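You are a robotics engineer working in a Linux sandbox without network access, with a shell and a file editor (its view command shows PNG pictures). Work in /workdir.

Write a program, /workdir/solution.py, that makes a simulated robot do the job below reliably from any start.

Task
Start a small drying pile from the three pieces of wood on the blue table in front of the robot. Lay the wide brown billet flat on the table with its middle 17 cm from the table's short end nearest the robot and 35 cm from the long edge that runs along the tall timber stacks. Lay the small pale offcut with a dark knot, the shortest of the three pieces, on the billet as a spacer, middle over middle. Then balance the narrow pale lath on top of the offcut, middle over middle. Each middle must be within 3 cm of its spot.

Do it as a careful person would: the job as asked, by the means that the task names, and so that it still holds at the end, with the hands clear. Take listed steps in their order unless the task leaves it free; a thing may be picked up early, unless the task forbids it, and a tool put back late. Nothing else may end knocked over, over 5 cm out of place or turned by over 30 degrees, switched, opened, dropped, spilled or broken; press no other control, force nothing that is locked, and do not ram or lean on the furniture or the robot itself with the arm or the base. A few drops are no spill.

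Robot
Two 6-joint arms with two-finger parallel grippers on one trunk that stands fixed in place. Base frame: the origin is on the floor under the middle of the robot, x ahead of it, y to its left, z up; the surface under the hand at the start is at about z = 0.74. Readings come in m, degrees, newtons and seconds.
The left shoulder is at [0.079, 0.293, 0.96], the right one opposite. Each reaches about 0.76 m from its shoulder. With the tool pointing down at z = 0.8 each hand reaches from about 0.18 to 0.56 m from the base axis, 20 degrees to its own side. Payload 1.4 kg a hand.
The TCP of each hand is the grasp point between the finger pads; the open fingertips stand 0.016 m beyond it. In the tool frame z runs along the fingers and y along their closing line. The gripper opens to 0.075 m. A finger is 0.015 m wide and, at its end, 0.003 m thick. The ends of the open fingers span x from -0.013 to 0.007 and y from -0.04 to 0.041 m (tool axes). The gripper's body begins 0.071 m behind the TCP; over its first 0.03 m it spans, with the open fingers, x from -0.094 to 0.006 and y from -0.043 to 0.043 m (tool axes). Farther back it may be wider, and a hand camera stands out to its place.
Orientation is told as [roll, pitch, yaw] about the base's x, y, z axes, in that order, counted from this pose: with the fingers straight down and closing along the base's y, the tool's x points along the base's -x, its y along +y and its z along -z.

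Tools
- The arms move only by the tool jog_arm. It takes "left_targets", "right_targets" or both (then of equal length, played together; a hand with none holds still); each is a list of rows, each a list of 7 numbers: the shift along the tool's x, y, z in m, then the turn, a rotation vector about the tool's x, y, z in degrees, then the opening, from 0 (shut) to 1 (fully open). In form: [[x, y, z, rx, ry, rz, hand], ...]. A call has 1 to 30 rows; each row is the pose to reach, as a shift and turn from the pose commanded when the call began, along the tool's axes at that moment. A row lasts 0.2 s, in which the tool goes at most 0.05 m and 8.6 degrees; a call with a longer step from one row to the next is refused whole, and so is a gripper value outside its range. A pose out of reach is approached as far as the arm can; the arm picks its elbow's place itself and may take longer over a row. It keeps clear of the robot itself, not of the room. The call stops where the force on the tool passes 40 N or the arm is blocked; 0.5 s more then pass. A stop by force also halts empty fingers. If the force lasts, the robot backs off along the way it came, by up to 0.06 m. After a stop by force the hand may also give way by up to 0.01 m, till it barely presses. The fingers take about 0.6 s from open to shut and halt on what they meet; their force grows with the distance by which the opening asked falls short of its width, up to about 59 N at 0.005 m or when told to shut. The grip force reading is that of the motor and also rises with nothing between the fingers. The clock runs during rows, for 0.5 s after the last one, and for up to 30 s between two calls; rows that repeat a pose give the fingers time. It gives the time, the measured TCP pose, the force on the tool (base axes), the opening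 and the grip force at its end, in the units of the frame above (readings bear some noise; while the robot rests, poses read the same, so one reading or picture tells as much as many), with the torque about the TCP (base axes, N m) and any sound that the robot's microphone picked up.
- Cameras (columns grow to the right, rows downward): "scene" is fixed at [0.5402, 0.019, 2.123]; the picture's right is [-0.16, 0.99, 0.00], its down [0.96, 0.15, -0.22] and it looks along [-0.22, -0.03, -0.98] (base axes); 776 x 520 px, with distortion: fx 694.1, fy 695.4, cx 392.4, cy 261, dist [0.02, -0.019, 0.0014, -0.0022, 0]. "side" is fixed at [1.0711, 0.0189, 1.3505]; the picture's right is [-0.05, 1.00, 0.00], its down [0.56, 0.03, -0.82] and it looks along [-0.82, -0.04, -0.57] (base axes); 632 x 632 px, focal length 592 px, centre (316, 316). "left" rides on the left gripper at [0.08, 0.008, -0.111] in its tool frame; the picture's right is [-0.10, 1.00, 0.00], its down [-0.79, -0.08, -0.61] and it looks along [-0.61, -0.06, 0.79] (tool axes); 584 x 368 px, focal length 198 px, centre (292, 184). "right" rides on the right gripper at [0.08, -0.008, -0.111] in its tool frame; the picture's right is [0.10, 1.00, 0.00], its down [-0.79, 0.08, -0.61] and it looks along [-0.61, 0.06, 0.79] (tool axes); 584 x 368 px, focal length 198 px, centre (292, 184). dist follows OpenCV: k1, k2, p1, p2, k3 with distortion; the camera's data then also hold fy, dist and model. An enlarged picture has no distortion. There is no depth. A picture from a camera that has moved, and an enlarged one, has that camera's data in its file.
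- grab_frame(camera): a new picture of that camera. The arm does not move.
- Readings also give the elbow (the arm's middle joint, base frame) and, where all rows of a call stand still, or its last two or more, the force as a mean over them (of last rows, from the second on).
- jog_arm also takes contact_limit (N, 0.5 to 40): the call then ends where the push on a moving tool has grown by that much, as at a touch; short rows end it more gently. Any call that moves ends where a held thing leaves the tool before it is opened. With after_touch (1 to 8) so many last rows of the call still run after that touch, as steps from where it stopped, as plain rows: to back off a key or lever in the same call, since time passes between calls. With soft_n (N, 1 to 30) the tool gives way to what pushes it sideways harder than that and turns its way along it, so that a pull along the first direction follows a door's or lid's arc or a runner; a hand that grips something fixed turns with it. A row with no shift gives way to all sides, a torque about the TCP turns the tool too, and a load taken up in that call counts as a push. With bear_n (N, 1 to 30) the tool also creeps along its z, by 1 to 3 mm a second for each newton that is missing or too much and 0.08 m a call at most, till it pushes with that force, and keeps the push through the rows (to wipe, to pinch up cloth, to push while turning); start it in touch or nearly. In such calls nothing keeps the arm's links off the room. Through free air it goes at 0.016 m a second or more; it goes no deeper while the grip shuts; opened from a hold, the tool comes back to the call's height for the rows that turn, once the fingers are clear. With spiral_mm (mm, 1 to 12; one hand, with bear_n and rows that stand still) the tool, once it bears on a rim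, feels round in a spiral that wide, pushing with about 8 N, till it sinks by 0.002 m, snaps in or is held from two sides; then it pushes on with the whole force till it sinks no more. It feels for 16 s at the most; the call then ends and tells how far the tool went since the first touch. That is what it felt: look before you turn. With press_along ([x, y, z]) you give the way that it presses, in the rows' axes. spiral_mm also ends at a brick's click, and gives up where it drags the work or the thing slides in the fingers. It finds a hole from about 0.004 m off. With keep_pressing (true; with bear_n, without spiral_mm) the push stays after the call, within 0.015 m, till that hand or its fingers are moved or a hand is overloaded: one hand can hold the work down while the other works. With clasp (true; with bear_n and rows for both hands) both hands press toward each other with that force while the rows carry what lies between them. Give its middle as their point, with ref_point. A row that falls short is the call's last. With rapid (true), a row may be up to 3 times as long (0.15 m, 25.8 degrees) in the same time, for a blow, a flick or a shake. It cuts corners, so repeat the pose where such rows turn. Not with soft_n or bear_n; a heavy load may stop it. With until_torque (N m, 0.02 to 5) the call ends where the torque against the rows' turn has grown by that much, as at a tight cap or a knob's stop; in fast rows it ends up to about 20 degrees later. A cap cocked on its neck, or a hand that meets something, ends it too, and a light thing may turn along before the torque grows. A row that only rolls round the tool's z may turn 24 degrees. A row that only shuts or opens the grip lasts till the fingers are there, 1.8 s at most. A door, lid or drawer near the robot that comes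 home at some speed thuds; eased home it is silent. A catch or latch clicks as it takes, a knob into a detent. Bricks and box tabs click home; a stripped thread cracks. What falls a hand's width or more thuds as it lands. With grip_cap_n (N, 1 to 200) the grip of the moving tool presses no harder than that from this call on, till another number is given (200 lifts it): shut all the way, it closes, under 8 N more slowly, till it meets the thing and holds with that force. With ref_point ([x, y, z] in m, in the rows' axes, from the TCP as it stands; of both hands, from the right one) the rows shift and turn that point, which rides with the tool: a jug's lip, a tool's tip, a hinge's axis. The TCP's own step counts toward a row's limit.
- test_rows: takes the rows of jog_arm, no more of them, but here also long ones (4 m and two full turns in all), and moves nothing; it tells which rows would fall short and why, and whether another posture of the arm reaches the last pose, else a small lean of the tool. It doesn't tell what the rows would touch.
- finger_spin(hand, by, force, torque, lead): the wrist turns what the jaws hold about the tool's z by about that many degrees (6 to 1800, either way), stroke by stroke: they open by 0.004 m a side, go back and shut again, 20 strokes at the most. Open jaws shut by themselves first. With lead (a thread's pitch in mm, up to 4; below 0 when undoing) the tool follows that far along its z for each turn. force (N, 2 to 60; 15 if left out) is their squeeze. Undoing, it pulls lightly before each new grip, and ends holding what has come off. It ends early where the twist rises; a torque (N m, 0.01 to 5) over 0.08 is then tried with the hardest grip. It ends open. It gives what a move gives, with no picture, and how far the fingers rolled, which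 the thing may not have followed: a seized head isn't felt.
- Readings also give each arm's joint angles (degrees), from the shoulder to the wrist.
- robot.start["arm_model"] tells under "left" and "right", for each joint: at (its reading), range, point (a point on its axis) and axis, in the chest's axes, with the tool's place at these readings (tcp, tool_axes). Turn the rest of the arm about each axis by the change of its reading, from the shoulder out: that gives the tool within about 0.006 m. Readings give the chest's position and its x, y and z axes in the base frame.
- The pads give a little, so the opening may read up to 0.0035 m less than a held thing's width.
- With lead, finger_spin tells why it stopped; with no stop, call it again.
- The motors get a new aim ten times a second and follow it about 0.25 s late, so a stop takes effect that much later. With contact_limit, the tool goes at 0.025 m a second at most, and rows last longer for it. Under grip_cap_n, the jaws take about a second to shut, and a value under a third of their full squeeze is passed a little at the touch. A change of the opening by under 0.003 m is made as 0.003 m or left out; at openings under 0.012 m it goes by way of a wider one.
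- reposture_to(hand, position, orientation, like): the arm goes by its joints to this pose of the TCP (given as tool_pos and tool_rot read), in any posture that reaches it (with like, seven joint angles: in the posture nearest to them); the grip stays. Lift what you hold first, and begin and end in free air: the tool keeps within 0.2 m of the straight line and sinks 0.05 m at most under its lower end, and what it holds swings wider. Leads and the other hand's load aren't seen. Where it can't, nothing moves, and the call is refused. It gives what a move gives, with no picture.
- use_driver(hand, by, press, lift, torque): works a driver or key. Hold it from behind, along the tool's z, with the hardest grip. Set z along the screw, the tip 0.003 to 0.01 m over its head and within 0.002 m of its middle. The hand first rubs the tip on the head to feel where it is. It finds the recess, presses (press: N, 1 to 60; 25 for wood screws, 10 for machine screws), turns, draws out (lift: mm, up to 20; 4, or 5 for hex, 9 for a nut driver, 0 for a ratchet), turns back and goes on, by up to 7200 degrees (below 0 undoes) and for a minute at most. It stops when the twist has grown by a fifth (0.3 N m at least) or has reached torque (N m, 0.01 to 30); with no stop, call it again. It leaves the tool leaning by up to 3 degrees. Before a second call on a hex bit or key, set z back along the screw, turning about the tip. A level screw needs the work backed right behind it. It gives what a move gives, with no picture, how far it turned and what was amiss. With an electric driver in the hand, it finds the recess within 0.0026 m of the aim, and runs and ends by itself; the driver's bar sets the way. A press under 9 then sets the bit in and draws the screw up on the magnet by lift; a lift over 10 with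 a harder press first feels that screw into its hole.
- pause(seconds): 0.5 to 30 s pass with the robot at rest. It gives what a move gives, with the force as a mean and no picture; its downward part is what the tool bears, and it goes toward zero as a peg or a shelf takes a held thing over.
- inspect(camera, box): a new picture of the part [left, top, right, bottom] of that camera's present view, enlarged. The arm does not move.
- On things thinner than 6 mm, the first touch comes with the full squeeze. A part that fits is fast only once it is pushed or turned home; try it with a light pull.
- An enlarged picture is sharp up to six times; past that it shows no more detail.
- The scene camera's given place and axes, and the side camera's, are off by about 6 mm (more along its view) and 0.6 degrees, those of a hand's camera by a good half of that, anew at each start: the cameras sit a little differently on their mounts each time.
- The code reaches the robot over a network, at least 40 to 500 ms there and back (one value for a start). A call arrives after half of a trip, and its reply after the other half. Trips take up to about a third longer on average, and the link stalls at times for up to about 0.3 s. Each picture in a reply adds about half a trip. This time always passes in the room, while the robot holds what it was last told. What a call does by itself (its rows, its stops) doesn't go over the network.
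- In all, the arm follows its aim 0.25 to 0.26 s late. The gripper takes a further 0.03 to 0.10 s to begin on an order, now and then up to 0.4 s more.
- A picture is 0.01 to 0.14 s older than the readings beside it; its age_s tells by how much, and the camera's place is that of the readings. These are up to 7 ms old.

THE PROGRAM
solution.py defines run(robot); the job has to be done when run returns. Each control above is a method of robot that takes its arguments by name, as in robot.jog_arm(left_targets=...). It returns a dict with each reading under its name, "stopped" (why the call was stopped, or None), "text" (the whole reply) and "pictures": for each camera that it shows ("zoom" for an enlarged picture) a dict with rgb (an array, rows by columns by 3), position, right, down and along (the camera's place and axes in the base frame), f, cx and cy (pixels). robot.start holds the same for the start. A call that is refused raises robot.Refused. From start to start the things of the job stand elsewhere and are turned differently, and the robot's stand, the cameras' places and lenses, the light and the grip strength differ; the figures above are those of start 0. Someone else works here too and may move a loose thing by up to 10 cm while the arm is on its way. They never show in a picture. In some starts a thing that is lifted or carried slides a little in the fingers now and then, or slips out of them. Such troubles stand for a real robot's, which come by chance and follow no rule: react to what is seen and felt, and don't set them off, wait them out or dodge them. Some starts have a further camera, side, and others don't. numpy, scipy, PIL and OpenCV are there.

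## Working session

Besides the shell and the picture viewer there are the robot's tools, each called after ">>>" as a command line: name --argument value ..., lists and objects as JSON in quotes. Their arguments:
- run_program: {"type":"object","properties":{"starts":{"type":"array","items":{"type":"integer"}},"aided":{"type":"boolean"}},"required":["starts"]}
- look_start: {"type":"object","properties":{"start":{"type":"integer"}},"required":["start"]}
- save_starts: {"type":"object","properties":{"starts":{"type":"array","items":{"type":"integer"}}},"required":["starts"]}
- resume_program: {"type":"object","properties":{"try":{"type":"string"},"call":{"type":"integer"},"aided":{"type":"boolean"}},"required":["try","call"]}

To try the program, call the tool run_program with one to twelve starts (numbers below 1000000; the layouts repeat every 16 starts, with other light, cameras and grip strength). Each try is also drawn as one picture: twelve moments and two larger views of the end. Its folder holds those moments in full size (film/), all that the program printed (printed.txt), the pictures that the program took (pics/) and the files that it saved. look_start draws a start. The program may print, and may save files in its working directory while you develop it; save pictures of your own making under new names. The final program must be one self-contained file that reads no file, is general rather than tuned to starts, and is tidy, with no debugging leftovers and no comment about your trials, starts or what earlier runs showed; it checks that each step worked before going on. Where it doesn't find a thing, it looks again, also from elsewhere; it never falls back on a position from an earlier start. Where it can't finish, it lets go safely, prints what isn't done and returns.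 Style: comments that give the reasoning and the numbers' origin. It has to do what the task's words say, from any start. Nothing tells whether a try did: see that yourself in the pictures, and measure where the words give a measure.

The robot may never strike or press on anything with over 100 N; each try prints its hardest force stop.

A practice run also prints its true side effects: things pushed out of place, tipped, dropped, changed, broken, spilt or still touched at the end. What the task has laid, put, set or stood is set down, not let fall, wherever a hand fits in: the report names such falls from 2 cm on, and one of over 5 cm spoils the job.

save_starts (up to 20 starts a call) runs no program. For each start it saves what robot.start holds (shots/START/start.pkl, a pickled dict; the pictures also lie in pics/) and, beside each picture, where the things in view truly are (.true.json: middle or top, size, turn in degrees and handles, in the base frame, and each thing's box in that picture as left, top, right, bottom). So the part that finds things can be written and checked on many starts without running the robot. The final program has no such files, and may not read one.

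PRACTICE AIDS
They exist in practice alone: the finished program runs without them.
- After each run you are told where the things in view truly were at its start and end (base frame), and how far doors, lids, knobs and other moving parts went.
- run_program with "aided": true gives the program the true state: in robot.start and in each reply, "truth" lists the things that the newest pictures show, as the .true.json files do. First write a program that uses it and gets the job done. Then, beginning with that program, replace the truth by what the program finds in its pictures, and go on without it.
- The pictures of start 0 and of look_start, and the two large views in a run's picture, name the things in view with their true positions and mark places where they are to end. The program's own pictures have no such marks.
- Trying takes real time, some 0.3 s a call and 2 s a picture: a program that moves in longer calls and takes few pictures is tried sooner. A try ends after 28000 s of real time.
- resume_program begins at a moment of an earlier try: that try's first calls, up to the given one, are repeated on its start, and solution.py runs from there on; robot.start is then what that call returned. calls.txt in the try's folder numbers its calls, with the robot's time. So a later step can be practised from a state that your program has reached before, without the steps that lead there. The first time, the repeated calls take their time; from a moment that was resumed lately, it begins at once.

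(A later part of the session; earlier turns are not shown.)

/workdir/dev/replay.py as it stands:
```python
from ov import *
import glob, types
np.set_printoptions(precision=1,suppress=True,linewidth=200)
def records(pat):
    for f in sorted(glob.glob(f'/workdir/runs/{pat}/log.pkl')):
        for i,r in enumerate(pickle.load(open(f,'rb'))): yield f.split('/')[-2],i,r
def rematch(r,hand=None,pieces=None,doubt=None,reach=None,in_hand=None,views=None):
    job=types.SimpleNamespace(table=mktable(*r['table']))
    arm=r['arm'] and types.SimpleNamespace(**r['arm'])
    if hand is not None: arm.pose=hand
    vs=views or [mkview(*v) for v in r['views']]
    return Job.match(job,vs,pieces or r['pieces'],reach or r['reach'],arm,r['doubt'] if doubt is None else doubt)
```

```bash
cd /workdir; sed -n 420,600p dev/part1.py
```

```text
            if "lath" in tops:
                own &= ~covered("lath", tops["lath"], 0.003)
        # Other wood may be lying on this piece, whereas bare table rules it out.
        inside = np.select([own, wood, seen], [1.0, 0.4, -1.0]).astype(np.float32)
        cell, yaw = best_rectangle(name, inside, -own.astype(np.float32))
        top = frame(points[cell], yaw_of(table.pose) + yaw)
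        area = covered(name, top, 0)
        if own[area].mean() > 0.25 and (seen & ~wood)[area].mean() < 0.25:
            tops[name] = top
            claimed |= covered(name, top, 0.01)

    # Where two rectangles overlap, the piece whose colour shows lies on top.
    over = dict.fromkeys(tops, 0)
    for a, b in itertools.combinations(tops, 2):
        shared = covered(a, tops[a], -0.004) & covered(b, tops[b], -0.004) & wood
        if shared.any():
            colour = np.median(pale[shared])
            over[min((a, b), key=lambda name: abs(colour - PALENESS[name]))] += 1
    poses = {}
    for name in sorted(tops, key=lambda name: (over[name], list(SIZES).index(name))):
        place, yaw = tops[name][:3, 3], yaw_of(tops[name])
        below = dict(poses) if over[name] else {}
        for _ in range(2):  # a piece that lies higher is seen farther from the camera's foot
            poses[name] = resting(name, place, yaw, below)
            place = view.at_height(place, poses[name][2, 3] + SIZES[name][2] / 2)
    return poses


def resting(name, place, yaw, below):
    """How a piece comes to lie at that place on the table and the pieces below it.

    Its underside is the plane that is lowest under its middle and yet passes over
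    every point that could bear it.  That makes it lie flat where its middle is
    borne, and lean where it is not.
    """
    flat = lying(name, place, yaw)
    outline = footprint(name, flat)
    bearing = [np.c_[outline, np.full(4, TABLE_Z)]]
    for other, pose in below.items():
        shared = overlap(outline, footprint(other, pose, -0.002))
        top = apply(pose, np.array([0, 0, SIZES[other][2] / 2]))
        bearing.append(np.c_[shared, top[2] - (shared - top[:2]) @ pose[:2, 2] / pose[2, 2]])
    x, y, z = apply(inv(frame((place[0], place[1], 0), yaw)), np.vstack(bearing)).T
    height, along, across = linprog([1, 0, 0], A_ub=-np.c_[np.ones_like(x), x, y], b_ub=-z,
                                    bounds=(None, None)).x
    return lying(name, place, yaw, height) @ frame(pitch=-np.degrees(np.arctan(along)),
                                                   roll=np.degrees(np.arctan(across)))


# -------------------------------------------------- fitting boxes to edges

def silhouette(name, pose, eye):
    """Points every 6 mm along a piece's silhouette, with their edges' directions.

    Both are in the piece's frame.  An edge belongs to the silhouette if just
    one of its two faces is turned to the eye.
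    """
    half, eye = SIZES[name] / 2, apply(inv(pose), eye)
    points, directions = [np.empty((0, 3))], [np.empty((0, 3))]
    for axis, (i, j) in enumerate(((1, 2), (0, 2), (0, 1))):
        for si, sj in itertools.product((-1, 1), repeat=2):
            if (si * eye[i] > half[i]) != (sj * eye[j] > half[j]):
                count = int(2 * half[axis] / 0.006)
                line = np.zeros((count, 3))
                line[:, axis] = (2 * (np.arange(count) + 0.5) / count - 1) * half[axis]
                line[:, i], line[:, j] = si * half[i], sj * half[j]
                points.append(line)
                directions.append(np.tile(np.eye(3)[axis], (count, 1)))
    return np.vstack(points), np.vstack(directions)


class Edges:
    """Where a piece's outline shows in a view, within reach of where it is expected.

    Each edge that is found gives a plane through the camera, in which the
    piece's point has to lie.
    """

    def __init__(self, view, name, poses, table, reach):
        pose = poses[name]
        others = {other: solid(corners(other, poses[other])) for other in poses if other != name}
        local, directions = silhouette(name, pose, view.eye)
        points, tangents = apply(pose, local), directions @ pose[:3, :3].T
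        outward = unit(np.cross(points - view.eye, tangents))
        outward *= np.sign(np.sum(outward * (points - pose[:3, 3]), 1))[:, None]
        # The floor is too like the lath in colour, so use only edges against the table.
        behind = view.at_height(points + 0.004 * outward, TABLE_Z)
        usable = (table.inset(behind) > 0.003) & view.sees(points, others.values())
        usable &= view.sees(points + 0.005 * outward, others.values())
        local, directions, points, tangents, outward, behind = (
            array[usable] for array in (local, directions, points, tangents, outward, behind))
        pixel = 1e-3 / norm(view.pixels(points + 1e-3 * outward) - view.pixels(points), axis=1)

        def profiles(offsets):
            """Points across the outline, how much like wood they are, and the colour
            that tells the piece from what lies behind it.  Both fall by 1 at an edge."""
            across = points[:, None] + offsets[..., None] * outward[:, None]
            wood = np.clip(view.read(view.wood, across), 0.9, 1.9)
            colour = wood.copy()
            for other, body in others.items():
                backed = blocks(body, view.eye, behind)
                colour[backed] = view.read(view.pale, across[backed]) / (PALENESS[name] - PALENESS[other])
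            return across, wood, colour

        # Search in half pixels for a fall that has wood on its inner side.
        half = int(min(2 * reach / pixel.min(initial=1.0), 120)) + 8
        offsets = np.outer(pixel / 2, np.arange(-half, half + 1))
        across, wood, colour = profiles(offsets)
        fall = correlate1d(colour, np.array([1, 1, 1, 1, 0, -1, -1, -1, -1]) / 4, mode="nearest")
        is_wood = np.roll(wood, 4, axis=1) > 1.55
        within = abs(offsets) <= reach + pixel[:, None]
        score = np.where(is_wood & within, np.minimum(fall, 1.5) - 0.2 * abs(offsets) / reach, 0)
        pick = (np.arange(len(points)), score.argmax(1))
        found = across[pick]
        sharp = (score[pick] > 0.3) & view.sees(found + 3 * pixel[:, None] * outward)
        self.local = local[sharp]
        self.normals = unit(np.cross(found - view.eye, tangents))[sharp] @ view.pose[:3, :3]
        # Sawn edges wander by a millimetre, and pictures are good to half a pixel.
        self.noise = np.hypot(0.001, pixel[sharp] / 2)

        # The piece is absent if the colour is the same 6 mm inside and outside most of
        # its sides or ends.  These count apart, or a shift along the length would pass
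        # unseen.  Seen at under 45 degrees the paint may glare, which proves nothing.
        _, wood, colour = profiles(np.array([[-0.006, 0.006]]))
        differs = np.minimum(np.diff(wood), np.diff(colour))[:, 0] < -0.35
        steep, end = unit(view.eye - points)[:, 2] > 0.7, directions[:, 0] == 0
        self.absent = any(part.sum() >= least and differs[part].mean() < 0.35
                          for part, least in ((steep & ~end, 15), (steep & end, 6)))

    def misses(self, camera, pose):
        return np.sum(self.normals * apply(inv(camera) @ pose, self.local), 1)


def fit(views, table, model, spread, reach):
    """Adjust a model until the pieces' outlines lie on their edges in all views.

    model(x) gives the cameras' poses and the pieces' poses; spread tells how far
    from zero each number of x is likely to be.  Returns x and, for each view, the
    pieces whose outline should show but does not.
    """
    x = np.zeros(len(spread))
    while True:
        cameras, poses = model(x * spread)
        for view, camera in zip(views, cameras):
            view.pose = camera
        edges = {(index, name): Edges(view, name, poses, table, reach)
                 for index, view in enumerate(views) for name in poses}
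        noise = np.array([value for edge in edges.values() for value in edge.noise])
        if not noise.size:
            break

        def misses(x):
            cameras, poses = model(x * spread)
            return np.concatenate([edge.misses(cameras[index], poses[name])
                                   for (index, name), edge in edges.items()])

        miss = misses(x)
        slopes = np.transpose([misses(x + 0.01 * axis) - miss for axis in np.eye(len(x))]) / 0.01
        change = np.zeros_like(x)
        for _ in range(6):
            # Far misses are other edges and count less.  Neighbouring points share
            # their errors, so about eight of them make one measurement.
            scale = np.hypot(noise, reach / 2.5)
            weight = 1 / (8 * noise ** 2) / (1 + ((miss + slopes @ change) / scale) ** 2) ** 2
            normal = slopes.T @ (weight[:, None] * slopes) + np.eye(len(x))
            change = -np.linalg.solve(normal, slopes.T @ (weight * miss) + x)
        x += change
        if reach <= 0.004:
            break
        reach = max(0.004, 0.6 * reach)

    return x * spread, [{name for name in poses if edges[index, name].absent} for index in range(len(views))]
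```

```bash
cd /workdir; sed -n 1,360p dev/part2.py
```

```text
# ----------------------------------------------------------------- the arms

# From robot.start["arm_model"]: the shoulder's distance from the arm's upright
# axis, the links' lengths, and the point in the tool frame where the last two
# axes meet.  The elbow's reading is 13.8 degrees more than its bend.
SHOULDER_OFFSET, UPPER_ARM, FOREARM, WRIST_LINK = 0.02, 0.264, 0.252, 0.074
WRIST = np.array([-0.044, 0, -0.1665])
ELBOW_OFFSET = 13.8
# At this height the fingertips pass 4 cm over the finished pile, and the hand's
# camera has a piece and its surroundings in view.
HOVER_Z = 0.86
FREE_AIR = np.array([0.36, 0, 0.94])  # well inside both arms' reach and far from everything
# Metres and degrees a row: 80 % of the limit when empty, half of that with a
# load, and 4 cm a second where the hand may touch something.
BRISK, LADEN, CREEP = (0.04, 7.0), (0.02, 3.5), (0.008, 2.0)


def hand_points(opening):
    """Points all over the hand, in the tool frame."""
    edges = [np.linspace(finger[:4], finger[4:], 8).reshape(-1, 3)
             for finger in fingers(FINGER, opening)]
    return np.vstack([*edges, HAND_BODY, CAMERA_BODY])


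class Arm:
    """One arm: its readings, its reach, and how far its hand is from where it is read.

    The readings miss the hand by some millimetres and degrees.  That drift changes
    only slowly from pose to pose, so it is carried along and renewed at each look.
    """

    def __init__(self, robot, side):
        self.robot, self.side, self.outward = robot, side, 1 if side == "left" else -1
        start = robot.start
        self.limits = np.array(start["arm_model"][side]["range"])
        base, shoulder = np.array(start["arm_model"][side]["point"])[:2] + start["chest position"]
        self.base = np.r_[base[:2], shoulder[2]]
        # Beside the table, where the arm hides none of it from above.
        self.rest = frame((0.26, 0.53 * self.outward, 0.93), -30 * self.outward) @ DOWN
        self.turn, self.shift = np.eye(3), np.zeros(3)
        self.grip = 1.0  # the opening asked for
        self.load, self.in_hand = None, None
        self.note(start)
        picture = start["pictures"][side]
        self.given_mount = inv(self.read) @ camera_pose(picture)
        self.mount = find_mount(picture, self.given_mount, self.opening)

    def note(self, reply):
        self.read = frame(reply[f"{self.side}_tool_pos"], *reply[f"{self.side}_tool_rot"][::-1]) @ DOWN
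        self.opening = reply[f"{self.side}_grip_width"]
        self.elbow = np.array(reply[f"{self.side}_elbow"])
        self.push = reply[f"{self.side}_force"][2]

    @property
    def pose(self):
        pose = shifted(self.read, self.shift)
        pose[:3, :3] = self.turn @ pose[:3, :3]
        return pose

    def seen_at(self, pose):
        self.turn = pose[:3, :3] @ self.read[:3, :3].T
        self.shift = pose[:3, 3] - self.read[:3, 3]

    def as_read(self, poses):
        read = shifted(poses, -self.shift)
        read[..., :3, :3] = self.turn.T @ read[..., :3, :3]
        return read

    def holds(self, name):
        """Whether the shut jaws stand as far apart as the piece is wide."""
        return -0.008 < self.opening - SIZES[name][1] < 0.005  # the pads give up to 3.5 mm

    def screens(self, own_camera):
        """The convex bodies of hand and arm, with a margin for what is not modelled."""
        parts = [*fingers(FINGER, self.opening), HAND_BODY]
        if own_camera:
            return [swollen(apply(self.pose, part), 0.002) for part in parts]
        wrist = apply(self.pose, WRIST)
        motor = wrist + 0.05 * unit((wrist - self.base) * (1, 1, 0))  # it juts out ahead
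        joints = [self.base + self.shift, self.elbow + self.shift,
                  wrist - WRIST_LINK * self.pose[:3, 2], motor, wrist + 0.06 * self.pose[:3, 2]]
        return ([swollen(apply(self.pose, part), 0.025) for part in (*parts, CAMERA_BODY)]
                + [swollen(link, 0.055) for link in zip(joints, joints[1:])])

    def slack(self, read):
        """For each pose as read, the degrees left to the nearest joint limit."""
        x, y, z, tcp = np.moveaxis(read[:, :3], -1, 0)
        wrist = tcp + read[:, :3, :3] @ WRIST - self.base
        out = unit(wrist * (1, 1, 0))
        across = np.cross((0, 0, 1), out)
        link = unit(z - np.sum(z * across, 1)[:, None] * across)
        pivot = wrist - WRIST_LINK * link
        ahead, up = np.sum(pivot * out, 1) - SHOULDER_OFFSET, pivot[:, 2]
        bend = np.arccos(np.clip((ahead ** 2 + up ** 2 - UPPER_ARM ** 2 - FOREARM ** 2)
                                 / (2 * UPPER_ARM * FOREARM), -1, 1))
        shoulder = np.degrees(np.arctan2(ahead, up) - np.arctan2(
            FOREARM * np.sin(bend), UPPER_ARM + FOREARM * np.cos(bend)))
        elbow = np.degrees(bend) + ELBOW_OFFSET
        pitch = 180 - shoulder - elbow - np.degrees(np.arctan2(np.sum(link * out, 1), -link[:, 2]))
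        axis = np.cross(link, across)
        roll = np.degrees(np.arctan2(np.sum(y * axis, 1), -np.sum(x * axis, 1)))
        angles, (low, high) = np.c_[shoulder, elbow, pitch, roll], self.limits[[1, 3, 4, 6]].T
        # An elbow bent by 30 degrees leaves 17 mm of reach for corrections.
        return np.minimum(np.minimum(angles - low, high - angles).min(1) - 5, np.degrees(bend) - 30)

    def to_plate(self, tools, shape):
        """For each tool pose, how far the plate is from a shape in the tool frame."""
        outside = abs(apply(self.as_read(tools), shape) - PLATE_MIDDLE) - PLATE_SIZE / 2
        return norm(np.maximum(outside, 0), axis=-1).min(1)

    def ease(self, tools, obstacles, opening):
        """For each tool pose, the least room left, in degrees at the joints and in
        millimetres round the hand; below zero where the pose will not do."""
        shape = hand_points(opening)
        # The robot keeps its command off the plate, and that lies up to 2 cm from the hand.
        room = np.minimum(self.slack(self.as_read(tools)), 1000 * self.to_plate(tools, shape) - 21)
        for name, pose in obstacles.items():
            outside = abs(apply(inv(pose) @ tools, shape)) - SIZES[name] / 2
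            beside = np.where(outside[..., 2] < 0.001, outside[..., :2].max(-1), np.inf)
            room = np.minimum(room, 1000 * beside.min(1) - 6)
        return room

    def jog(self, rows, **options):
        reply = self.robot.jog_arm(**{f"{self.side}_targets": rows}, **options)
        self.note(reply)
        if reply["stopped"]:
            raise Setback(f"the {self.side} arm stopped: {reply['stopped']}")
        if "out of reach" in reply["text"]:
            # Step back toward free air, or the next move would be cut short as well.
            back = 0.01 * unit(apply(inv(self.read), FREE_AIR))
            self.note(self.robot.jog_arm(**{f"{self.side}_targets": [[*back.tolist(), 0, 0, 0, self.grip]]}))
            raise Setback(f"the {self.side} arm cannot get there")

        self.grip = opening
        self.jog([[0.0] * 6 + [opening]] * 2)

    def follow(self, poses, pace, **options):
        """Go through the poses.  The rows are counted from where the hand is read, so
        they take out whatever the soft joints have left it short of its last command."""
        path = [self.read]
        for goal in self.as_read(np.array(poses)):
            start = path[-1]
            change = change_from(start, goal)
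            count = int(max(norm(change[:3]) / pace[0], np.degrees(norm(change[3:])) / pace[1])) + 1
            path += [between(start, goal, (row + 1) / count) for row in range(count)]
        for first in range(1, len(path), 29):
            start = self.read if first == 1 else path[first - 1]
            changes = [change_from(start, pose) for pose in path[first:first + 29]]
            rows = [[*change[:3].tolist(), *np.degrees(change[3:]).tolist(), self.grip]
                    for change in changes]
            self.jog(rows + rows[-1:], **options)

    def settle(self, pose, tolerance, pace=LADEN):
        """Go to a pose in free air, again and again until the joints' friction gives."""
        for _ in range(5):
            change = change_from(self.pose, pose)
            if norm(change[:3]) < tolerance and np.degrees(norm(change[3:])) < 1.5:
                return
            self.follow([pose], pace)
        if norm(self.pose[:3, 3] - pose[:3, 3]) > 0.01:
            raise Setback(f"the {self.side} hand does not get to its place")

    def lower(self, pose, depth=0.0):
        """Go down to a pose, or so far below it, unless the hand is borne before.

        Each step of 4 mm also takes out the sideways wander of the last one.  The arm
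        gives about 1 mm a newton, so a touch shows as steps that do not get on.  The
        joints' friction can swallow four such steps too, but reads under 3 N.
        Returns how far above the pose the hand ends.
        """
        heights = [self.pose[2, 3] - pose[2, 3]]
        while len(heights) == 1 or heights[-1] > 0.0015 - depth:
            stuck = [len(heights) > steps and heights[-1 - steps] - heights[-1] < 0.003 for steps in (2, 6)]
            if stuck[1] or (stuck[0] and self.push > 4):
                # Take the pressure off, or the hand would spring when the jaws move.
                self.follow([raised(self.pose, 0.008)], CREEP)
                break
            self.follow([raised(pose, max(heights[-1] - 0.004, -depth - 0.001))], CREEP)
            heights.append(self.pose[2, 3] - pose[2, 3])
        return heights[-1]

    def slide(self, shift, axes, push):
        """Shift the command level while pressing down.  The wrist bends under this, so
        the rows are given in the axes that the tool had before."""
        # The push takes a second to build up, and without it the tips only skate.
        shares = np.r_[np.zeros(5), np.linspace(0, 1, min(int(norm(shift) / CREEP[0]) + 2, 24)), 1]
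        rows = [[*(share * shift @ axes).tolist(), 0.0, 0.0, 0.0, self.grip] for share in shares]
        self.jog(rows, bear_n=push, press_along=(-axes[2]).tolist())

    def park(self):
        """Go straight up, slowly at first as the fingers are beside wood, then to rest."""
        if self.pose[2, 3] < HOVER_Z - 0.04:
            self.follow([raised(self.pose, 0.035)], CREEP)
        if norm(self.pose[:3, 3] - self.rest[:3, 3]) > 0.04:
            self.grip = 1.0
            self.follow([hovering(self.pose), self.rest], BRISK)


def hovering(tools, share=1.0):
    """The tool poses, that share of the way up to the hovering height."""
    return shifted(tools, share * np.maximum(HOVER_Z - tools[..., 2:3, 3], 0) * (0, 0, 1))


# ----------------------------------------------------------------- planning

# A piece is carried to the target, or drawn there with shut fingertips on its top.
# The hold is the tool's pose in the piece's frame; the way names it for the tally
# of failures.
Move = namedtuple("Move", "cost name arm hold target carried way")
CLEARANCE = 0.025  # a long piece that hangs 5 degrees askew still passes over
# Tilting the hand about its closing line keeps the jaws square to the piece.  Tips
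# outward lengthen the reach until the camera nears the wood; tips inward lift the
# camera over the plate.
PITCHES = (0, -10, 10, -18, 18, -25, -32)
# Pressing bends a hand that is tilted outward still farther, by up to 20 degrees.
DRAWING_PITCHES = (0, 10, 18, 25)


def hold_at(place, yaw, pitch):
    """The tool's pose with its lowest fingertip corner at the height of the place."""
    tool = frame(yaw=yaw, pitch=pitch) @ DOWN
    return shifted(tool, np.asarray(place) - (0, 0, apply(tool, FINGER)[:, 2].min()))


def without(pieces, *names):
    return {name: pose for name, pose in pieces.items() if name not in names}


def room_round(name, pose, others):
    outline = footprint(name, pose)
    return min([gap(outline, footprint(other, others[other])) for other in others], default=1.0)


def turn_between(start, end):
    return (yaw_of(end) - yaw_of(start) + 180) % 360 - 180


def route(name, start, end, others):
    """The poses that carry a piece level from start to end, no higher than need be."""
    turn = turn_between(start, end)
    count = int(max(apart(start, end) / LADEN[0], abs(turn) / LADEN[1]) * 1.2) + 2
    flat = [lying(name, start[:2, 3] + share * (end - start)[:2, 3], yaw_of(start) + share * turn)
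            for share in np.linspace(0, 1, count)]
    for index, waypoint in enumerate(flat):
        # Swing wide where an end would pass within 6 cm of the plate.
        too_near = PLATE_MIDDLE[0] + PLATE_SIZE[0] / 2 + 0.06 - footprint(name, waypoint)[:, 0].min()
        waypoint[0, 3] += np.clip(too_near, 0, 0.012 * min(index, count - 1 - index))
    ground = np.full(count, TABLE_Z)
    for other, pose in others.items():
        # The arm strays from its path by up to 15 mm.
        near = [room_round(name, waypoint, {other: pose}) < 0.018 for waypoint in flat]
        ground[near] = np.maximum(ground[near], top_of(other, pose))
    # Climb 8 mm a step, and be up a step early because the arm trails its command.
    steps_off = np.maximum(abs(np.subtract.outer(range(count), range(count))) - 1, 0)
    heights = (ground - 0.008 * steps_off).max(1) + CLEARANCE
    return np.array([raised(waypoint, height - TABLE_Z) for waypoint, height in zip(flat, heights)])


class Planner:
    """Chooses the next move, given where the pieces lie."""

    def __init__(self, arms, table, spot):
        self.arms, self.table, self.spot = arms, table, spot
        self.failures = Counter()

    def base_of(self, name, pieces):
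        """The middle of the surface that a piece belongs on, and the pieces under it."""
        under = list(SIZES)[:list(SIZES).index(name)]
        return (raised(pieces[under[-1]], SIZES[under[-1]][2] / 2) if under else self.spot), under

    def covering(self, name, pieces):
        """The pieces that lie on this one."""
        return [other for other, pose in without(pieces, name).items()
                if pose[2, 3] > pieces[name][2, 3] + 0.004
                and room_round(name, pieces[name], {other: pose}) < 0]

    def open_steps(self, pieces):
        """The pieces from the first one on that does not lie as it should."""
        for index, name in enumerate(SIZES):
            pose, (base, _) = pieces[name], self.base_of(name, pieces)
            # A piece that was good is not dug out again for a millimetre of noise.
            tolerance = TOLERANCE + 0.006 * bool(self.covering(name, pieces))
            if not (is_level(pose) and apart(pose, base) < tolerance
                    and abs(pose[2, 3] - SIZES[name][2] / 2 - base[2, 3]) < 0.003):
                return list(SIZES)[index:]
        return []

    def on_pile(self, name, pieces):
        """A piece's free places on the pile, with their costs.  Best is the billet
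        square across the table, the offcut across it and the lath along it."""
        base, under = self.base_of(name, pieces)
        best = yaw_of(pieces["billet"]) + 90 * (name == "offcut") if under else yaw_of(self.spot) + 90
        places = []
        for turn in range(-90, 90, 15) if under else range(-40, 41, 5):
            pose = lying(name, base[:2, 3], best + turn, base[2, 3])
            outline, later = footprint(name, pose), without(pieces, name, *under)
            if room_round(name, pose, later) > 0.02 and (under or self.table.inset(outline).min() > 0):
                # The open fingers need 6 cm to either side of a later piece's middle.
                cramped = any(gap(outline, apply(other, OUTLINE * (0.035, 0.06, 0))[:, :2]) < 0
                              for other in later.values())
                cost = abs(turn) / 40 + cramped
                places += [(pose, cost), (pose @ frame(yaw=180), cost)]
        return places

    def on_table(self, name, pieces):
        """A piece's free places on the table, the roomier and nearer the cheaper."""
        others, start = without(pieces, name), pieces[name]
        site = {"billet": lying("billet", self.spot[:2, 3], yaw_of(self.spot) + 90)}
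        places = []
        for place in apply(self.table.pose, grid(np.arange(0.08, 0.5, 0.05),
                                                 np.arange(0.08, self.table.width, 0.065), 0)).reshape(-1, 3):
            for turn in (0, -45, 45, -90, 90):
                pose = lying(name, place, yaw_of(start) + turn)
                room = room_round(name, pose, others)
                if name != "billet":
                    room = min(room, room_round(name, pose, site))
                if (room > 0.03 and apart(pose, start) > 0.03
                        and self.table.inset(footprint(name, pose)).min() > 0.02):
                    places.append((pose, 0.05 / min(room, 0.1) + 2 * apart(pose, start)))
        return places

    def ease(self, arm, tools, others, opening):
        """The room at each tool pose, provided that the way down to it is free."""
        stack = np.concatenate([hovering(tools, share) for share in np.linspace(0, 1, 4)])
        eases = arm.ease(stack, others, opening).reshape(4, -1)
        return np.where(eases.min(0) > 0, eases[:2].min(0), -1)

    def priced(self, move, ease):
        """The move with what tight room, a tilted hand and earlier failures add."""
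        return move._replace(cost=move.cost + 10 / (5 + ease) + abs(move.way[-1]) / 30
                             + 0.5 * self.failures[move.way])

    def carries(self, name, pieces, places, offsets=(0,)):
        """The ways to grip a piece, so many of its lengths from its middle, and lay it
        in one of the places."""
        if not places or self.covering(name, pieces):
            return []
        start, others, moves = pieces[name], without(pieces, name), []
        targets = np.array([pose for pose, _ in places])
        for arm, offset, yaw, pitch in itertools.product(self.arms, offsets, (0, 180), PITCHES):
            # The tips stay 4 mm above the underside, twice the error of a look, so that
            # they touch neither the table nor the piece on which this one is laid.
            hold = hold_at(SIZES[name] * (offset, 0, -0.5) + (0, 0, 0.004), yaw, pitch)
            at_start = self.ease(arm, (start @ hold)[None], others, FULL_OPENING)[0]
            if at_start > 0:
                eases = np.minimum(self.ease(arm, targets @ hold, others, FULL_OPENING), at_start)
                way = (name, arm.side, offset, yaw, pitch)
                moves += [self.priced(Move(cost + 3 * abs(offset) + abs(turn_between(start, target)) / 300,
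                                           name, arm, hold, target, True, way), ease)
                          for (target, cost), ease in zip(places, eases)
                          if ease > 0 and abs(turn_between(start, target)) < 170]
        return sorted(moves, key=lambda move: move.cost)

    def relays(self, name, pieces):
        """The ways to lay a piece elsewhere on the table.  One whose middle is out of
        reach is taken nearer an end."""
        return self.carries(name, pieces, self.on_table(name, pieces), (0, -0.2, 0.2, -0.4, 0.4))
```

```bash
cd /workdir; sed -n 360,700p dev/part2.py; cat dev/tail.py; cat dev/faults.py; cat dev/fbuild.sh
```

```text
        return self.carries(name, pieces, self.on_table(name, pieces), (0, -0.2, 0.2, -0.4, 0.4))

    def draws(self, name, pieces):
        """The ways to slide a piece that lies where the open hand cannot get at it."""
        start, others, moves = pieces[name], without(pieces, name), []
        if start[2, 3] > TABLE_Z + SIZES[name][2] or not is_level(start):
            return []
        for heading, distance in itertools.product(np.radians(range(0, 360, 30)), (0.05, 0.08, 0.11, 0.15)):
            along = np.array([np.cos(heading), np.sin(heading), 0])
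            swept = [start @ frame(share * distance * along) for share in np.linspace(0.25, 1.25, 5)]
            if (min(room_round(name, pose, others) for pose in swept) < 0.01
                    or self.table.inset(footprint(name, swept[-1])).min() < 0):
                continue
            # Pulled from ahead of its middle and in line with it, a piece trails straight.
            lead = 1 / max(abs(along[0]) / (0.35 * SIZES[name][0]), abs(along[1]) / (0.2 * SIZES[name][1]))
            for arm, pitch in itertools.product(self.arms, DRAWING_PITCHES):
                hold = hold_at(lead * along + (0, 0, SIZES[name][2] / 2), -yaw_of(start), pitch)
                ease = self.ease(arm, np.array([start, swept[-1]]) @ hold, others, 0).min()
                if ease > 0:
                    moves.append(self.priced(Move(2.5 + 3 * distance, name, arm, hold, swept[3], False,
                                                  (name, arm.side, "draw", pitch)), ease))
        return moves

    def first_passable(self, moves, pieces):
        """The first of the moves whose whole way is in reach and clear of the plate."""
        for move in moves:
            arm, start = move.arm, pieces[move.name]
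            above = hovering(start @ move.hold)
            tools = np.array([between(arm.rest, above, share) for share in np.linspace(0, 1, 10)])
            if arm.slack(arm.as_read(tools)).min() < 0:
                continue
            if not move.carried:
                return move
            others = without(pieces, move.name)
            tools = route(move.name, start, move.target, others) @ move.hold
            load = apply(inv(move.hold), CORNERS * SIZES[move.name] / 2)
            if (arm.ease(tools, others, SIZES[move.name][1]).min() > 0
                    and arm.to_plate(tools, load).min() > 0.012):
                return move
        return None

    def onto_pile(self, name, pieces):
        return self.first_passable(self.carries(name, pieces, self.on_pile(name, pieces)), pieces)

    def aside(self, name, pieces):
        return self.first_passable(self.relays(name, pieces), pieces)

    def preparation(self, name, pieces):
        """The best move of a piece after which it can go onto the pile."""
        by_target = {}
        for move in sorted(self.draws(name, pieces) + self.relays(name, pieces), key=lambda move: move.cost):
            by_target.setdefault(move.target.round(4).tobytes(), move)
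        options = []
        for move in list(by_target.values())[:80]:
            sequel = self.onto_pile(name, {**pieces, name: move.target})
            if sequel:
                options.append(move._replace(cost=move.cost + sequel.cost))
        return self.first_passable(sorted(options, key=lambda move: move.cost), pieces)

    def next_move(self, pieces):
        name, *later = self.open_steps(pieces)
        if self.covering(name, pieces):
            return self.aside(max(later + self.covering(name, pieces), key=lambda n: pieces[n][2, 3]), pieces)
        move = self.onto_pile(name, pieces) or self.preparation(name, pieces)
        # Failing that, another piece is in the way: take the one that crowds it most.
        site = lying(name, self.base_of(name, pieces)[0][:2, 3], yaw_of(self.spot) + 90)
        for other in sorted(later, key=lambda other: min(
                room_round(name, pose, {other: pieces[other]}) for pose in (pieces[name], site))):
            move = move or self.aside(other, pieces) or self.first_passable(
                sorted(self.draws(other, pieces), key=lambda move: move.cost), pieces)
        return move


# ------------------------------------------------------------ doing the job

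def spread(shift, turn):
    return np.r_[np.broadcast_to(shift, 3), np.radians(np.broadcast_to(turn, 3))]


# How far off the hand's pose may be (m, degrees) and how far to search for edges:
# before the first look, after a long move, and after a short one.
Doubt = namedtuple("Doubt", "hand reach")
UNSEEN = Doubt(spread(0.01, 2.5), 0.04)
TRAVELLED = Doubt(spread(0.005, 1.2), 0.025)
NUDGED = Doubt(spread(0.003, 0.6), 0.015)
# The same for a piece: a flat one can only slide and turn on its support, and
# one in the jaws can only slide and swing in their plane.
FLAT = spread((0.004, 0.004, 1e-4), (0.01, 0.01, 1.5))
LEANING = spread(0.004, 3.0)
GRIPPED = spread((0.012, 0.001, 0.01), (0.7, 5.0, 0.7))
FEELING_DEPTH = 0.02  # how far below its expected height a surface is still felt for
ROUNDS = 16  # three moves do the job; the rest are for making room and for mishaps


class Job:
    def __init__(self, robot):
        self.robot = robot
        self.arms = [Arm(robot, side) for side in ("left", "right")]
        self.table, self.planner, self.pieces = None, None, {}
        self.missed, self.hidden = set(), set()

    def view(self, camera):
        picture = self.robot.grab_frame(camera=camera)["pictures"][camera]
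        pose, screens = camera_pose(picture), [PLATE_MIDDLE + CORNERS * PLATE_SIZE / 2]
        for arm in self.arms:
            if arm.side == camera:
                arm.read = pose @ inv(arm.given_mount)  # fresher than the last move's
                pose = arm.pose @ arm.mount
            screens += arm.screens(arm.side == camera)
        return View(picture, pose, screens)

    def match(self, views, pieces, reach, arm=None, doubt=np.zeros(6)):
        """Fit the pieces, and the hand that took the first view, to the views.

        Returns the hand's pose, the pieces' poses and the pieces absent in each view.
        """
        cameras = [view.pose for view in views]
        load = arm and arm.load

        def model(x):
            hand = arm and arm.pose @ step(x[:6])
            poses = {name: (hand @ arm.in_hand if name == load else pose) @ step(change)
                     for (name, pose), change in zip(pieces.items(), x[6:].reshape(-1, 6))}
            return ([hand @ arm.mount, *cameras[1:]] if arm else cameras), poses

        spreads = [GRIPPED if name == load else FLAT if is_level(pose) else LEANING
                   for name, pose in pieces.items()]
        x, absent = fit(views, self.table, model, np.concatenate([doubt, *spreads]), reach)
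        return arm and arm.pose @ step(x[:6]), model(x)[1], absent

    def look(self, arm, doubt, *concerned):
        """Renew what is known of the hand and the pieces, from its camera and from above.

        Returns the hand's view.
        """
        views = [self.view(arm.side), self.view("scene")]
        reach = TRAVELLED.reach if arm.load else doubt.reach  # a load may have slid
        hand, pieces, (near, above) = self.match(views, self.pieces, reach, arm, doubt.hand)
        # The hand's camera sees the farther pieces too poorly to overrule the one above.
        self.missed = above - self.hidden
        astray = self.missed | (near & {arm.load, *concerned})
        if astray:
            raise Setback(f"not where it should be: {', '.join(sorted(astray))}")
        arm.seen_at(hand)
        self.pieces = pieces
        if arm.load:
            arm.in_hand = inv(hand) @ pieces[arm.load]
        return views[0]

    def confirmed(self, view, pieces):
        """Those of the pieces that lie as the view shows, fitted to it."""
        _, pieces, (absent,) = self.match([view], pieces, 0.015)
        return without(pieces, *absent)

    def seek(self, view):
        """Add the missing pieces that this view shows."""
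        if len(self.pieces) < len(SIZES):
            found = self.confirmed(view, {**find_pieces(view, self.table), **self.pieces})
            self.pieces = {**found, **self.pieces}

    def look_across(self, arm):
        """Look over the table with a hand's camera from just inside a long edge.  The wide
        picture takes in all the wood and reaches in under the plate."""
        inside = apply(self.table.pose, np.array([0.2, 0.11 if arm.outward < 0 else self.table.width - 0.11, 0]))
        arm.follow([frame(FREE_AIR + (0, inside[1], 0), -90 * arm.outward) @ DOWN], BRISK)
        view = self.look(arm, UNSEEN)
        arm.park()
        return view

    def survey(self):
        """Find the table and all pieces, with both arms out of the way."""
        for arm in self.arms:
            arm.park()
        views = [self.view("scene")]
        self.table = self.table or Table(views[0])
        # What is still where it was left is known even if mostly covered.
        self.pieces = self.confirmed(views[0], self.pieces)
        # A piece that was missed from above and yet has not moved was only hidden by an
        # arm, as it would be again; leave it to the hand's camera for one round.
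        self.missed, self.hidden = set(), self.missed & set(self.pieces)
        self.seek(views[0])
        # The hands look too if a piece is missing, and once at the outset: that gives
        # their drift, and the table's near end if the plate hides it from above.
        for arm in self.arms:
            if len(self.pieces) < len(SIZES) or not self.planner:
                views.append(self.look_across(arm))
                self.table.complete(views[-1], self.pieces)
                self.seek(views[-1])
        found, self.pieces = self.pieces, {}
        if len(found) < len(SIZES):
            raise Setback("cannot find the " + " and the ".join(without(SIZES, *found)))
        for name in sorted(found, key=lambda name: found[name][2, 3]):
            self.lay(name, found[name])
        self.planner = self.planner or Planner(self.arms, self.table, self.table.spot(views))

    def lay(self, name, pose):
        """Note a piece as lying there, on whatever is under it."""
        self.pieces[name] = resting(name, pose[:2, 3], yaw_of(pose), without(self.pieces, name))

    def approach(self, move, grip):
        """Bring the fingertips to 2 cm over the piece, looking on the way."""
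        arm, name = move.arm, move.name
        arm.grip = grip
        arm.follow([hovering(self.pieces[name] @ move.hold)], BRISK)
        self.look(arm, Doubt(TRAVELLED.hand, UNSEEN.reach), name)
        low = SIZES[name][2] / 2 + 0.02 - apply(move.hold, FINGER)[:, 2].min()
        arm.follow([raised(self.pieces[name] @ move.hold, low)], LADEN)
        self.look(arm, NUDGED, name)

    def pick(self, move):
        arm, name = move.arm, move.name
        self.approach(move, 1.0)
        for _ in range(3):
            # A fingertip that lands on the wood stops the hand at least 14 mm too high.
            if arm.lower(self.pieces[name] @ move.hold) < 0.007:
                break
            arm.follow([raised(arm.pose, 0.025)], CREEP)
            self.look(arm, NUDGED, name)
        else:
            raise Setback(f"the fingers do not get round the {name}")
        self.look(arm, NUDGED, name)
        arm.set_grip(0.0)
        if not arm.holds(name):
            raise Setback(f"the jaws shut to {arm.opening:.3f} m, which is not the {name}")
        # The jaws square and centre the piece; along their plane it stays as it lay.
        offset = change_from(arm.pose @ inv(move.hold), self.pieces[name]) * (1, 0, 1, 0, 1, 0)
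        arm.load, arm.in_hand = name, inv(move.hold) @ step(offset)

    def check_load(self, arm, doubt, *concerned):
        if not arm.holds(arm.load):
            raise Setback(f"the {arm.load} has slipped out of the fingers")
        self.look(arm, doubt, *concerned)

    def way_to(self, arm, target):
        """The load's poses from where it is to just above the target."""
        return route(arm.load, arm.pose @ arm.in_hand, target, without(self.pieces, arm.load))

    def release(self, arm):
        self.lay(arm.load, arm.pose @ arm.in_hand)
        arm.load = None
        arm.set_grip(1.0)

    def carry(self, move):
        arm, name = move.arm, move.name
        origin = self.pieces[name]
        # The target goes with the piece under it, which each look measures anew.
        base, under = self.planner.base_of(name, self.pieces)
        piled = apart(base, move.target) < 0.001

        def target():
            now, _ = self.planner.base_of(name, self.pieces)
            return shifted(move.target, piled * (now - base)[:3, 3])

        self.pick(move)
        try:
            arm.settle(raised(arm.pose, CLEARANCE), 0.008, CREEP)
            self.check_load(arm, NUDGED)
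            # A look every 5 s keeps the load level even if it slides in the fingers.
            poses = self.way_to(arm, target())
            for leg in np.array_split(poses, len(poses) // 25 + 1):
                arm.follow(leg @ inv(arm.in_hand), LADEN)
                self.check_load(arm, TRAVELLED)
            arm.lower(raised(target(), 0.012) @ inv(arm.in_hand))
            self.check_load(arm, NUDGED, *under)
            if abs(arm.lower(target() @ inv(arm.in_hand), FEELING_DEPTH)) > 0.012:
                raise Setback(f"the {name} comes to rest at the wrong height")
        except Exception:
            self.put_back(arm, origin)
            raise
        self.release(arm)

    def put_back(self, arm, origin):
        """If the load is still in the hand, set it down where it came from."""
        if arm.holds(arm.load):
            # Go a piece's thickness higher, since one may be lying where it is not expected.
            arm.follow(raised(self.way_to(arm, origin), 0.02) @ inv(arm.in_hand), LADEN)
            arm.lower(origin @ inv(arm.in_hand), FEELING_DEPTH)
            self.release(arm)

    def draw(self, move):
        """Slide a piece with the shut fingertips, whose rubber grips better than the paint."""
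        arm, name = move.arm, move.name
        shift = (move.target - self.pieces[name])[:3, 3]
        self.approach(move, 0.0)
        if abs(arm.lower(self.pieces[name] @ move.hold, FEELING_DEPTH)) > 0.01:
            raise Setback(f"the fingertips do not meet the {name}")
        start, heading, commanded = arm.pose, unit(shift), 0.0
        for _ in range(4):
            # The fingertips trail the command by centimetres, so go on for the rest.
            rest = norm(shift) - (arm.pose - start)[:3, 3] @ heading
            if arm.pose[2, 3] < start[2, 3] - 0.01:
                raise Setback(f"the fingertips have slid off the {name}")
            if rest < 0.01:
                break
            arm.slide(rest * heading, start[:3, :3], 10)
            commanded += rest
        # Unbend the wrist before lifting, or the fingers would flick over the wood.
        arm.slide(((arm.pose - start)[:3, 3] @ heading - commanded) * heading, start[:3, :3], 4)
        self.pieces[name] = shifted(self.pieces[name], shift)

    def let_go(self):
        """Open any hand that is still shut on something."""
        for arm in self.arms:
            if arm.load and arm.holds(arm.load):
                arm.lower(arm.pose, HOVER_Z - TABLE_Z)
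            if arm.grip < 1 and (arm.load or arm.opening > 0.01):
                arm.set_grip(1.0)
            arm.load = None

    def run(self):
        """Work until the pile stands; return what is left undone."""
        undone, surveys_failed = list(SIZES), 0
        for rounds_left in range(ROUNDS, -1, -1):
            move = None
            try:
                self.let_go()
                self.survey()
                undone = self.planner.open_steps(self.pieces)
                if not undone or not rounds_left:
                    break
                move = self.planner.next_move(self.pieces)
                if not move:
                    print(f"There is no way to get the {undone[0]} to its place.")
                    break
                (self.carry if move.carried else self.draw)(move)
            except Exception as trouble:  # a refused call or a failed fit is a setback too
                print(f"Setback: {trouble}.")
                surveys_failed = 0 if move else surveys_failed + 1
                if move:
                    self.planner.failures[move.way] += 1
                elif surveys_failed == 3:
                    break
        return undone


def run(robot):
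    undone = Job(robot).run()
    print(f"Not done: the {' and the '.join(undone)} not laid." if undone else "The pile stands.")


# ---- DEV LOGGING (not in the final file)
import pickle as _pk, traceback as _tb
_LOG, _TR = [], []
_NM={'wide wooden billet':'billet','wooden offcut':'offcut','short pale lath':'lath'}
np.set_printoptions(precision=1,suppress=True,linewidth=200)
def _t(*a): _TR.append(' '.join(str(x) for x in a))
def _rpy(p): return Rotation.from_matrix(p[:3,:3]).as_euler('xyz',degrees=True)
class _Proxy:
    def __init__(s,r): s.r=r; s.start=r.start; s.Refused=r.Refused; s.truth={}; s.clock=0; s.goal=None
    def grab_frame(s,camera):
        a=s.r.grab_frame(camera=camera)
        for t in a.get('truth',[]) if isinstance(a.get('truth',[]),list) else a['truth'].get('things',[]):
            if t['name'] in _NM: s.truth[_NM[t['name']]]=t
            elif 'table' in t['name']: s.goal=t
        return a
    def jog_arm(s,**k):
        a=s.r.jog_arm(**k); h='left' if 'left_targets' in k else 'right'; r=k[h+'_targets']; s.clock=a['clock']
        _t('   jog %.1f'%a['clock'],h[0],len(r),np.array(r[-1][:3])*1000,np.array(r[-1][3:]),[x for x in k if 'targ' not in x] or '','->',np.array(a[h+'_tool_pos'])*1000,a[h+'_tool_rot'],'F',a[h+'_force'],'w',a[h+'_grip_width'],a[h+'_grip_force'],a['stopped'] or '', ['SHORT '+v for q,v in a.items() if 'out of reach' in q] or '', ('SOUND '+a['text']) if 'thud' in a['text'] or 'sound' in a['text'].lower() else '')
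        return a
_match=Job.match
def _m(self,views,pieces,reach,arm=None,doubt=np.zeros(6)):
    rec=dict(views=[(v.picture,v.pose.copy(),v.screens) for v in views],pieces=dict(pieces),reach=reach,doubt=doubt,table=(self.table.pose,self.table.width),tab=dict(vars(self.table),contrasts=self.table.contrasts.copy(),distances=self.table.distances.copy()),
             arm=arm and dict(pose=arm.pose,mount=arm.mount,load=arm.load,in_hand=arm.in_hand,side=arm.side),truth=dict(self.robot.truth),goal=self.robot.goal)
    hand,P,astray=out=_match(self,views,pieces,reach,arm,doubt); astray=astray if any(astray) else None
    rec.update(hand=hand,after=dict(P),astray=astray,cams=[v.pose for v in views]); _LOG.append(rec)
    msg='look#%d'%(len(_LOG)-1)
    if arm:
        msg+=' %s dhand %s %s drift %s %s'%(arm.side[0],(hand-arm.pose)[:3,3]*1000,np.degrees(Rotation.from_matrix(hand[:3,:3]@arm.pose[:3,:3].T).as_rotvec()),(hand-arm.read)[:3,3]*1000,np.degrees(Rotation.from_matrix(hand[:3,:3]@arm.read[:3,:3].T).as_rotvec()))
    for n,p in P.items():
        msg+=' | %s %s %s'%(n[0],p[:3,3]*1000,_rpy(p))
        t=self.robot.truth.get(n)
        if t: msg+=' err %s tilt %s'%((p[:3,3]-t['centre'])*1000,t['tilt'])
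    _t(msg,'ASTRAY %s'%astray if astray else '')
    return out
Job.match=_m
for _n in ('carry','draw'):
    def _w(self,move,_f=getattr(Job,_n),_n=_n):
        _t('==',_n,move.way,'cost %.1f'%move.cost,move.target[:3,3]*1000,'%.0f'%yaw_of(move.target)); print(_n,*move.way,end='; ')
        try: _f(self,move)
        except Exception as e: _t('!!',repr(e)); raise
    setattr(Job,_n,_w)
_td=Arm.lower
def _td2(self,pose,depth=0.0):
    r=_td(self,pose,depth); _t('  touch' if depth else '  lower','above %.1f'%(r*1000),'lateral',(self.pose-pose)[:2,3]*1000); return r
Arm.lower=_td2
_run=run
def run(robot):
    p=_Proxy(robot)
    try: _run(p); print('clock',p.clock)
    except Exception: print(_tb.format_exc()[-900:])
    open('trace.txt','w').write('\n'.join(_TR)); _pk.dump(_LOG,open('log.pkl','wb'))

# ---- FAULT INJECTION (practice only)
_rng=None; _state={'drop':None,'done':set()}
_run1=run
def run(robot):
    global _rng
    _rng=np.random.default_rng(int(abs(robot.start['left_tool_pos'][2]*1e4)+abs(robot.start['right_tool_pos'][1]*1e7))+SEED)
    _state['victim']=VICTIMS[_rng.integers(len(VICTIMS))]; print('victim',_state['victim'])
    _run1(robot)
if FAULT=='drop':
    _way=Job.way_to
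    def _w2(self,arm,target):
        p=_way(self,arm,target)
        if arm.load==_state['victim'] and 'drop' not in _state['done']:
            _state['done'].add('drop'); _state['drop']=int(_rng.uniform(*WHEN)*len(p)); _t('!! will drop after',_state['drop'],'of',len(p))
        return p
    Job.way_to=_w2
    _jog=_Proxy.jog_arm
    def _j2(s,**k):
        h=[x for x in k if 'targets' in x][0]
        if _state['drop'] is not None:
            rows=[list(r) for r in k[h]]
            if _state['drop']<len(rows):
                i=min(_state['drop'],max(len(rows)-3,0))
                for r in rows[i:i+3]: r[6]=1.0
                k[h]=rows; _state['drop']=None
            else: _state['drop']-=len(rows)
        return _jog(s,**k)
    _Proxy.jog_arm=_j2
if FAULT=='move':
    _nm=Planner.next_move
    def _n2(self,pieces):
        v=_state['victim']
        if self.open_steps(pieces)[0]==v and 'move' not in _state['done']:
            _state['done'].add('move'); true=pieces[v]
            for _ in range(30):
                a=_rng.uniform(0,6.28); d=_rng.uniform(*DIST)
                pieces[v]=shifted(true,(d*np.cos(a),d*np.sin(a),0))@frame(yaw=_rng.uniform(-TURN,TURN))
                if room_round(v,pieces[v],without(pieces,v))>0.005 and self.table.inset(footprint(v,pieces[v])).min()>0:
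                    m=_nm(self,pieces)
                    if m and m.name==v:
                        _t('!! moved',v,(inv(true)@pieces[v])[:2,3]*1000,'%.0f'%turn_between(true,pieces[v])); return m
            pieces[v]=true
        return _nm(self,pieces)
    Planner.next_move=_n2
#!/bin/sh
cd /workdir/dev
(cat part1.py part2.py tail.py; echo "$1"; cat faults.py) > ../solution.py; python3 -m py_compile ../solution.py
```

```bash
cd /workdir; ls runs/021_start16012 runs/021_start16012/pics; cat runs/021_start16012/printed.txt; cat dev/t_near.py; cat dev/summ.py; cat dev/ov.py
```

```text
runs/021_start16012:
calls.txt
film
film.png
log.pkl
pics
printed.txt
solution.py
trace.txt

runs/021_start16012/pics:
000_left.json
000_left.png
000_right.json
000_right.png
000_scene.json
000_scene.png
000_side.json
000_side.png
004_scene.json
004_scene.png
007_left.json
007_left.png
008_scene.json
008_scene.png
012_right.json
012_right.png
013_scene.json
013_scene.png
The pile stands.
clock 28.2
import sys
from replay import *
ims=[];labs=[]
for f in sorted(glob.glob(f'/workdir/runs/{sys.argv[1]}/log.pkl')):
    run=f.split('/')[-2]; k=int(run.split('start')[1]); L=pickle.load(open(f,'rb'))
    r0=[r for r in L if len(r['after'])==3][0]; tr=r0['truth']; g=np.array(truth(k%16)['far table top']['top'])
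    off=r0['after']['billet'][:3,3]-tr['billet']['centre']
    out='%s L%d scene c%s err %.0f'%(run,k%16,r0['tab']['contrasts'].round(),1000*(r0['table'][0]@frame((.17,.35,0))-0)[0,3]-1000*(g+off)[0])
    for r in [r for r in L if r['arm']][:2]:
        v=mkview(r['views'][0][0],r['cams'][0],r['views'][0][2]); t=Table.__new__(Table); vars(t).update(r0['tab']); t.distances=t.distances.copy(); t.contrasts=np.array([0,99,99.]); t.hidden=[0]
        t.complete(v,r['after']); out+=' | %s c%.0f err %.0f'%(r['arm']['side'][0],t.contrasts[0],1000*((t.pose@frame((.17,.35,0)))[0,3]-(g+off)[0]))
        ims.append(v.picture['rgb']); labs.append(run[4:]+r['arm']['side'][0])
    print(out)
montage(ims[:16],'/workdir/pics/o.png',cols=4,W=480,H=304,labels=labs)
import sys,glob,re
for f in sorted(glob.glob(f'/workdir/runs/{sys.argv[1]}/trace.txt')):
    out=[]; F=0
    for l in open(f):
        l=re.sub(r'\s+',' ',l.strip())
        if l.startswith('=='): out.append('\n   '+l.split("'")[1][0]+('D' if 'draw' in l else ''))
        m=re.match(r'(touch|lower) above (\S+) lateral \[(.*)\]',l)
        if m: x=[float(v) for v in m[3].split()]; out.append('%s%s/%.1f'%(m[1][0],m[2],(x[0]**2+x[1]**2)**.5))
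        m=re.search(r' F \[(.*?)\]',l)
        if m: F=max(F,float(m[1].split(',')[2]))
        if l.startswith('!!'): out.append(l[:70])
        if 'ASTRAY' in l: out.append(l.split()[0]+l.split('ASTRAY')[1].replace('set()','-'))
        if 'SHORT' in l: out.append(l[l.index('SHORT'):][:90])
        if 'SOUND' in l: out.append('SOUND')
    print(f.split('/')[-2],'Fz',F,' '.join(out).replace('\n',' ;') )
from common import *
import sys
exec(open('/workdir/dev/part1.py').read()+open('/workdir/dev/part2.py').read())
def mktable(pose,width):
    t=Table.__new__(Table); t.middle=pose; t.distances=np.array([0,0,width]); t.contrasts=np.full(3,99.); return t
def mkview(pic,pose,screens):
    v=View(pic,pose); v.screens=screens; return v
def overlay(rec,k,sc=2,crop=None):
    pic,_,screens=rec['views'][k]; v=mkview(pic,rec['cams'][k],screens); tb=mktable(*rec['table']); P=rec['after']
    im=cv2.resize(pic['rgb'],None,fx=sc,fy=sc,interpolation=cv2.INTER_CUBIC).copy()
    # screens
    H,W=pic['rgb'].shape[:2]; uv=np.stack(np.meshgrid(np.arange(0,W,1),np.arange(0,H,1)),-1).reshape(-1,2)
    d=np.c_[(uv[:,0]+.5-pic['cx'])/pic['f'],(uv[:,1]+.5-pic['cy'])/pic['f'],np.ones(len(uv))]*3
    m=np.zeros(len(uv),bool)
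    for b in screens: m|=blocks(b,np.zeros(3),d)
    m=cv2.resize(m.reshape(H,W).astype(np.uint8),None,fx=sc,fy=sc,interpolation=cv2.INTER_NEAREST)
    cv2.drawContours(im,cv2.findContours(m,cv2.RETR_LIST,cv2.CHAIN_APPROX_NONE)[0],-1,(255,0,255),1)
    info={}
    for n in P:
        e=Edges(v,n,P,tb,0.004); close=abs(e.misses(v.pose,P[n]))<3*e.noise
        info[n]=(len(close),int(close.sum()),bool(e.absent))
        loc,_=silhouette(n,P[n],v.eye)
        for p in (v.pixels(apply(P[n],loc))+.5)*sc:
            if abs(p).max()<5000: cv2.circle(im,tuple(int(x) for x in p),1,(255,0,0),-1)
        for p in (v.pixels(apply(P[n],e.local[close]))+.5)*sc: cv2.circle(im,tuple(int(x) for x in p),1,(0,255,0),-1)
    if pic['rgb'].shape[1]>700:
        c=v.pixels(np.array([[0.42,tb.pose[1,3]+.34,.74]]))[0]*sc; x0=int(max(0,c[0]-230*sc)); y0=int(max(0,c[1]-150*sc))
        im=im[y0:y0+300*sc,x0:x0+460*sc]
    return im,info
if __name__=='__main__':
    L=pickle.load(open(f'/workdir/runs/{sys.argv[1]}/log.pkl','rb')); ims=[];lab=[]
    for a in sys.argv[2:]:
        i,*ks=a.split(':'); rec=L[int(i)]
        for k in ([int(x) for x in ks] or range(len(rec['views']))):
            im,info=overlay(rec,k); ims.append(im); lab.append(f'{i}:{k}'); print(i,k,info,rec['astray'])
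    montage(ims,'/workdir/pics/o.png',cols=2,W=800,H=510,labels=lab)
```

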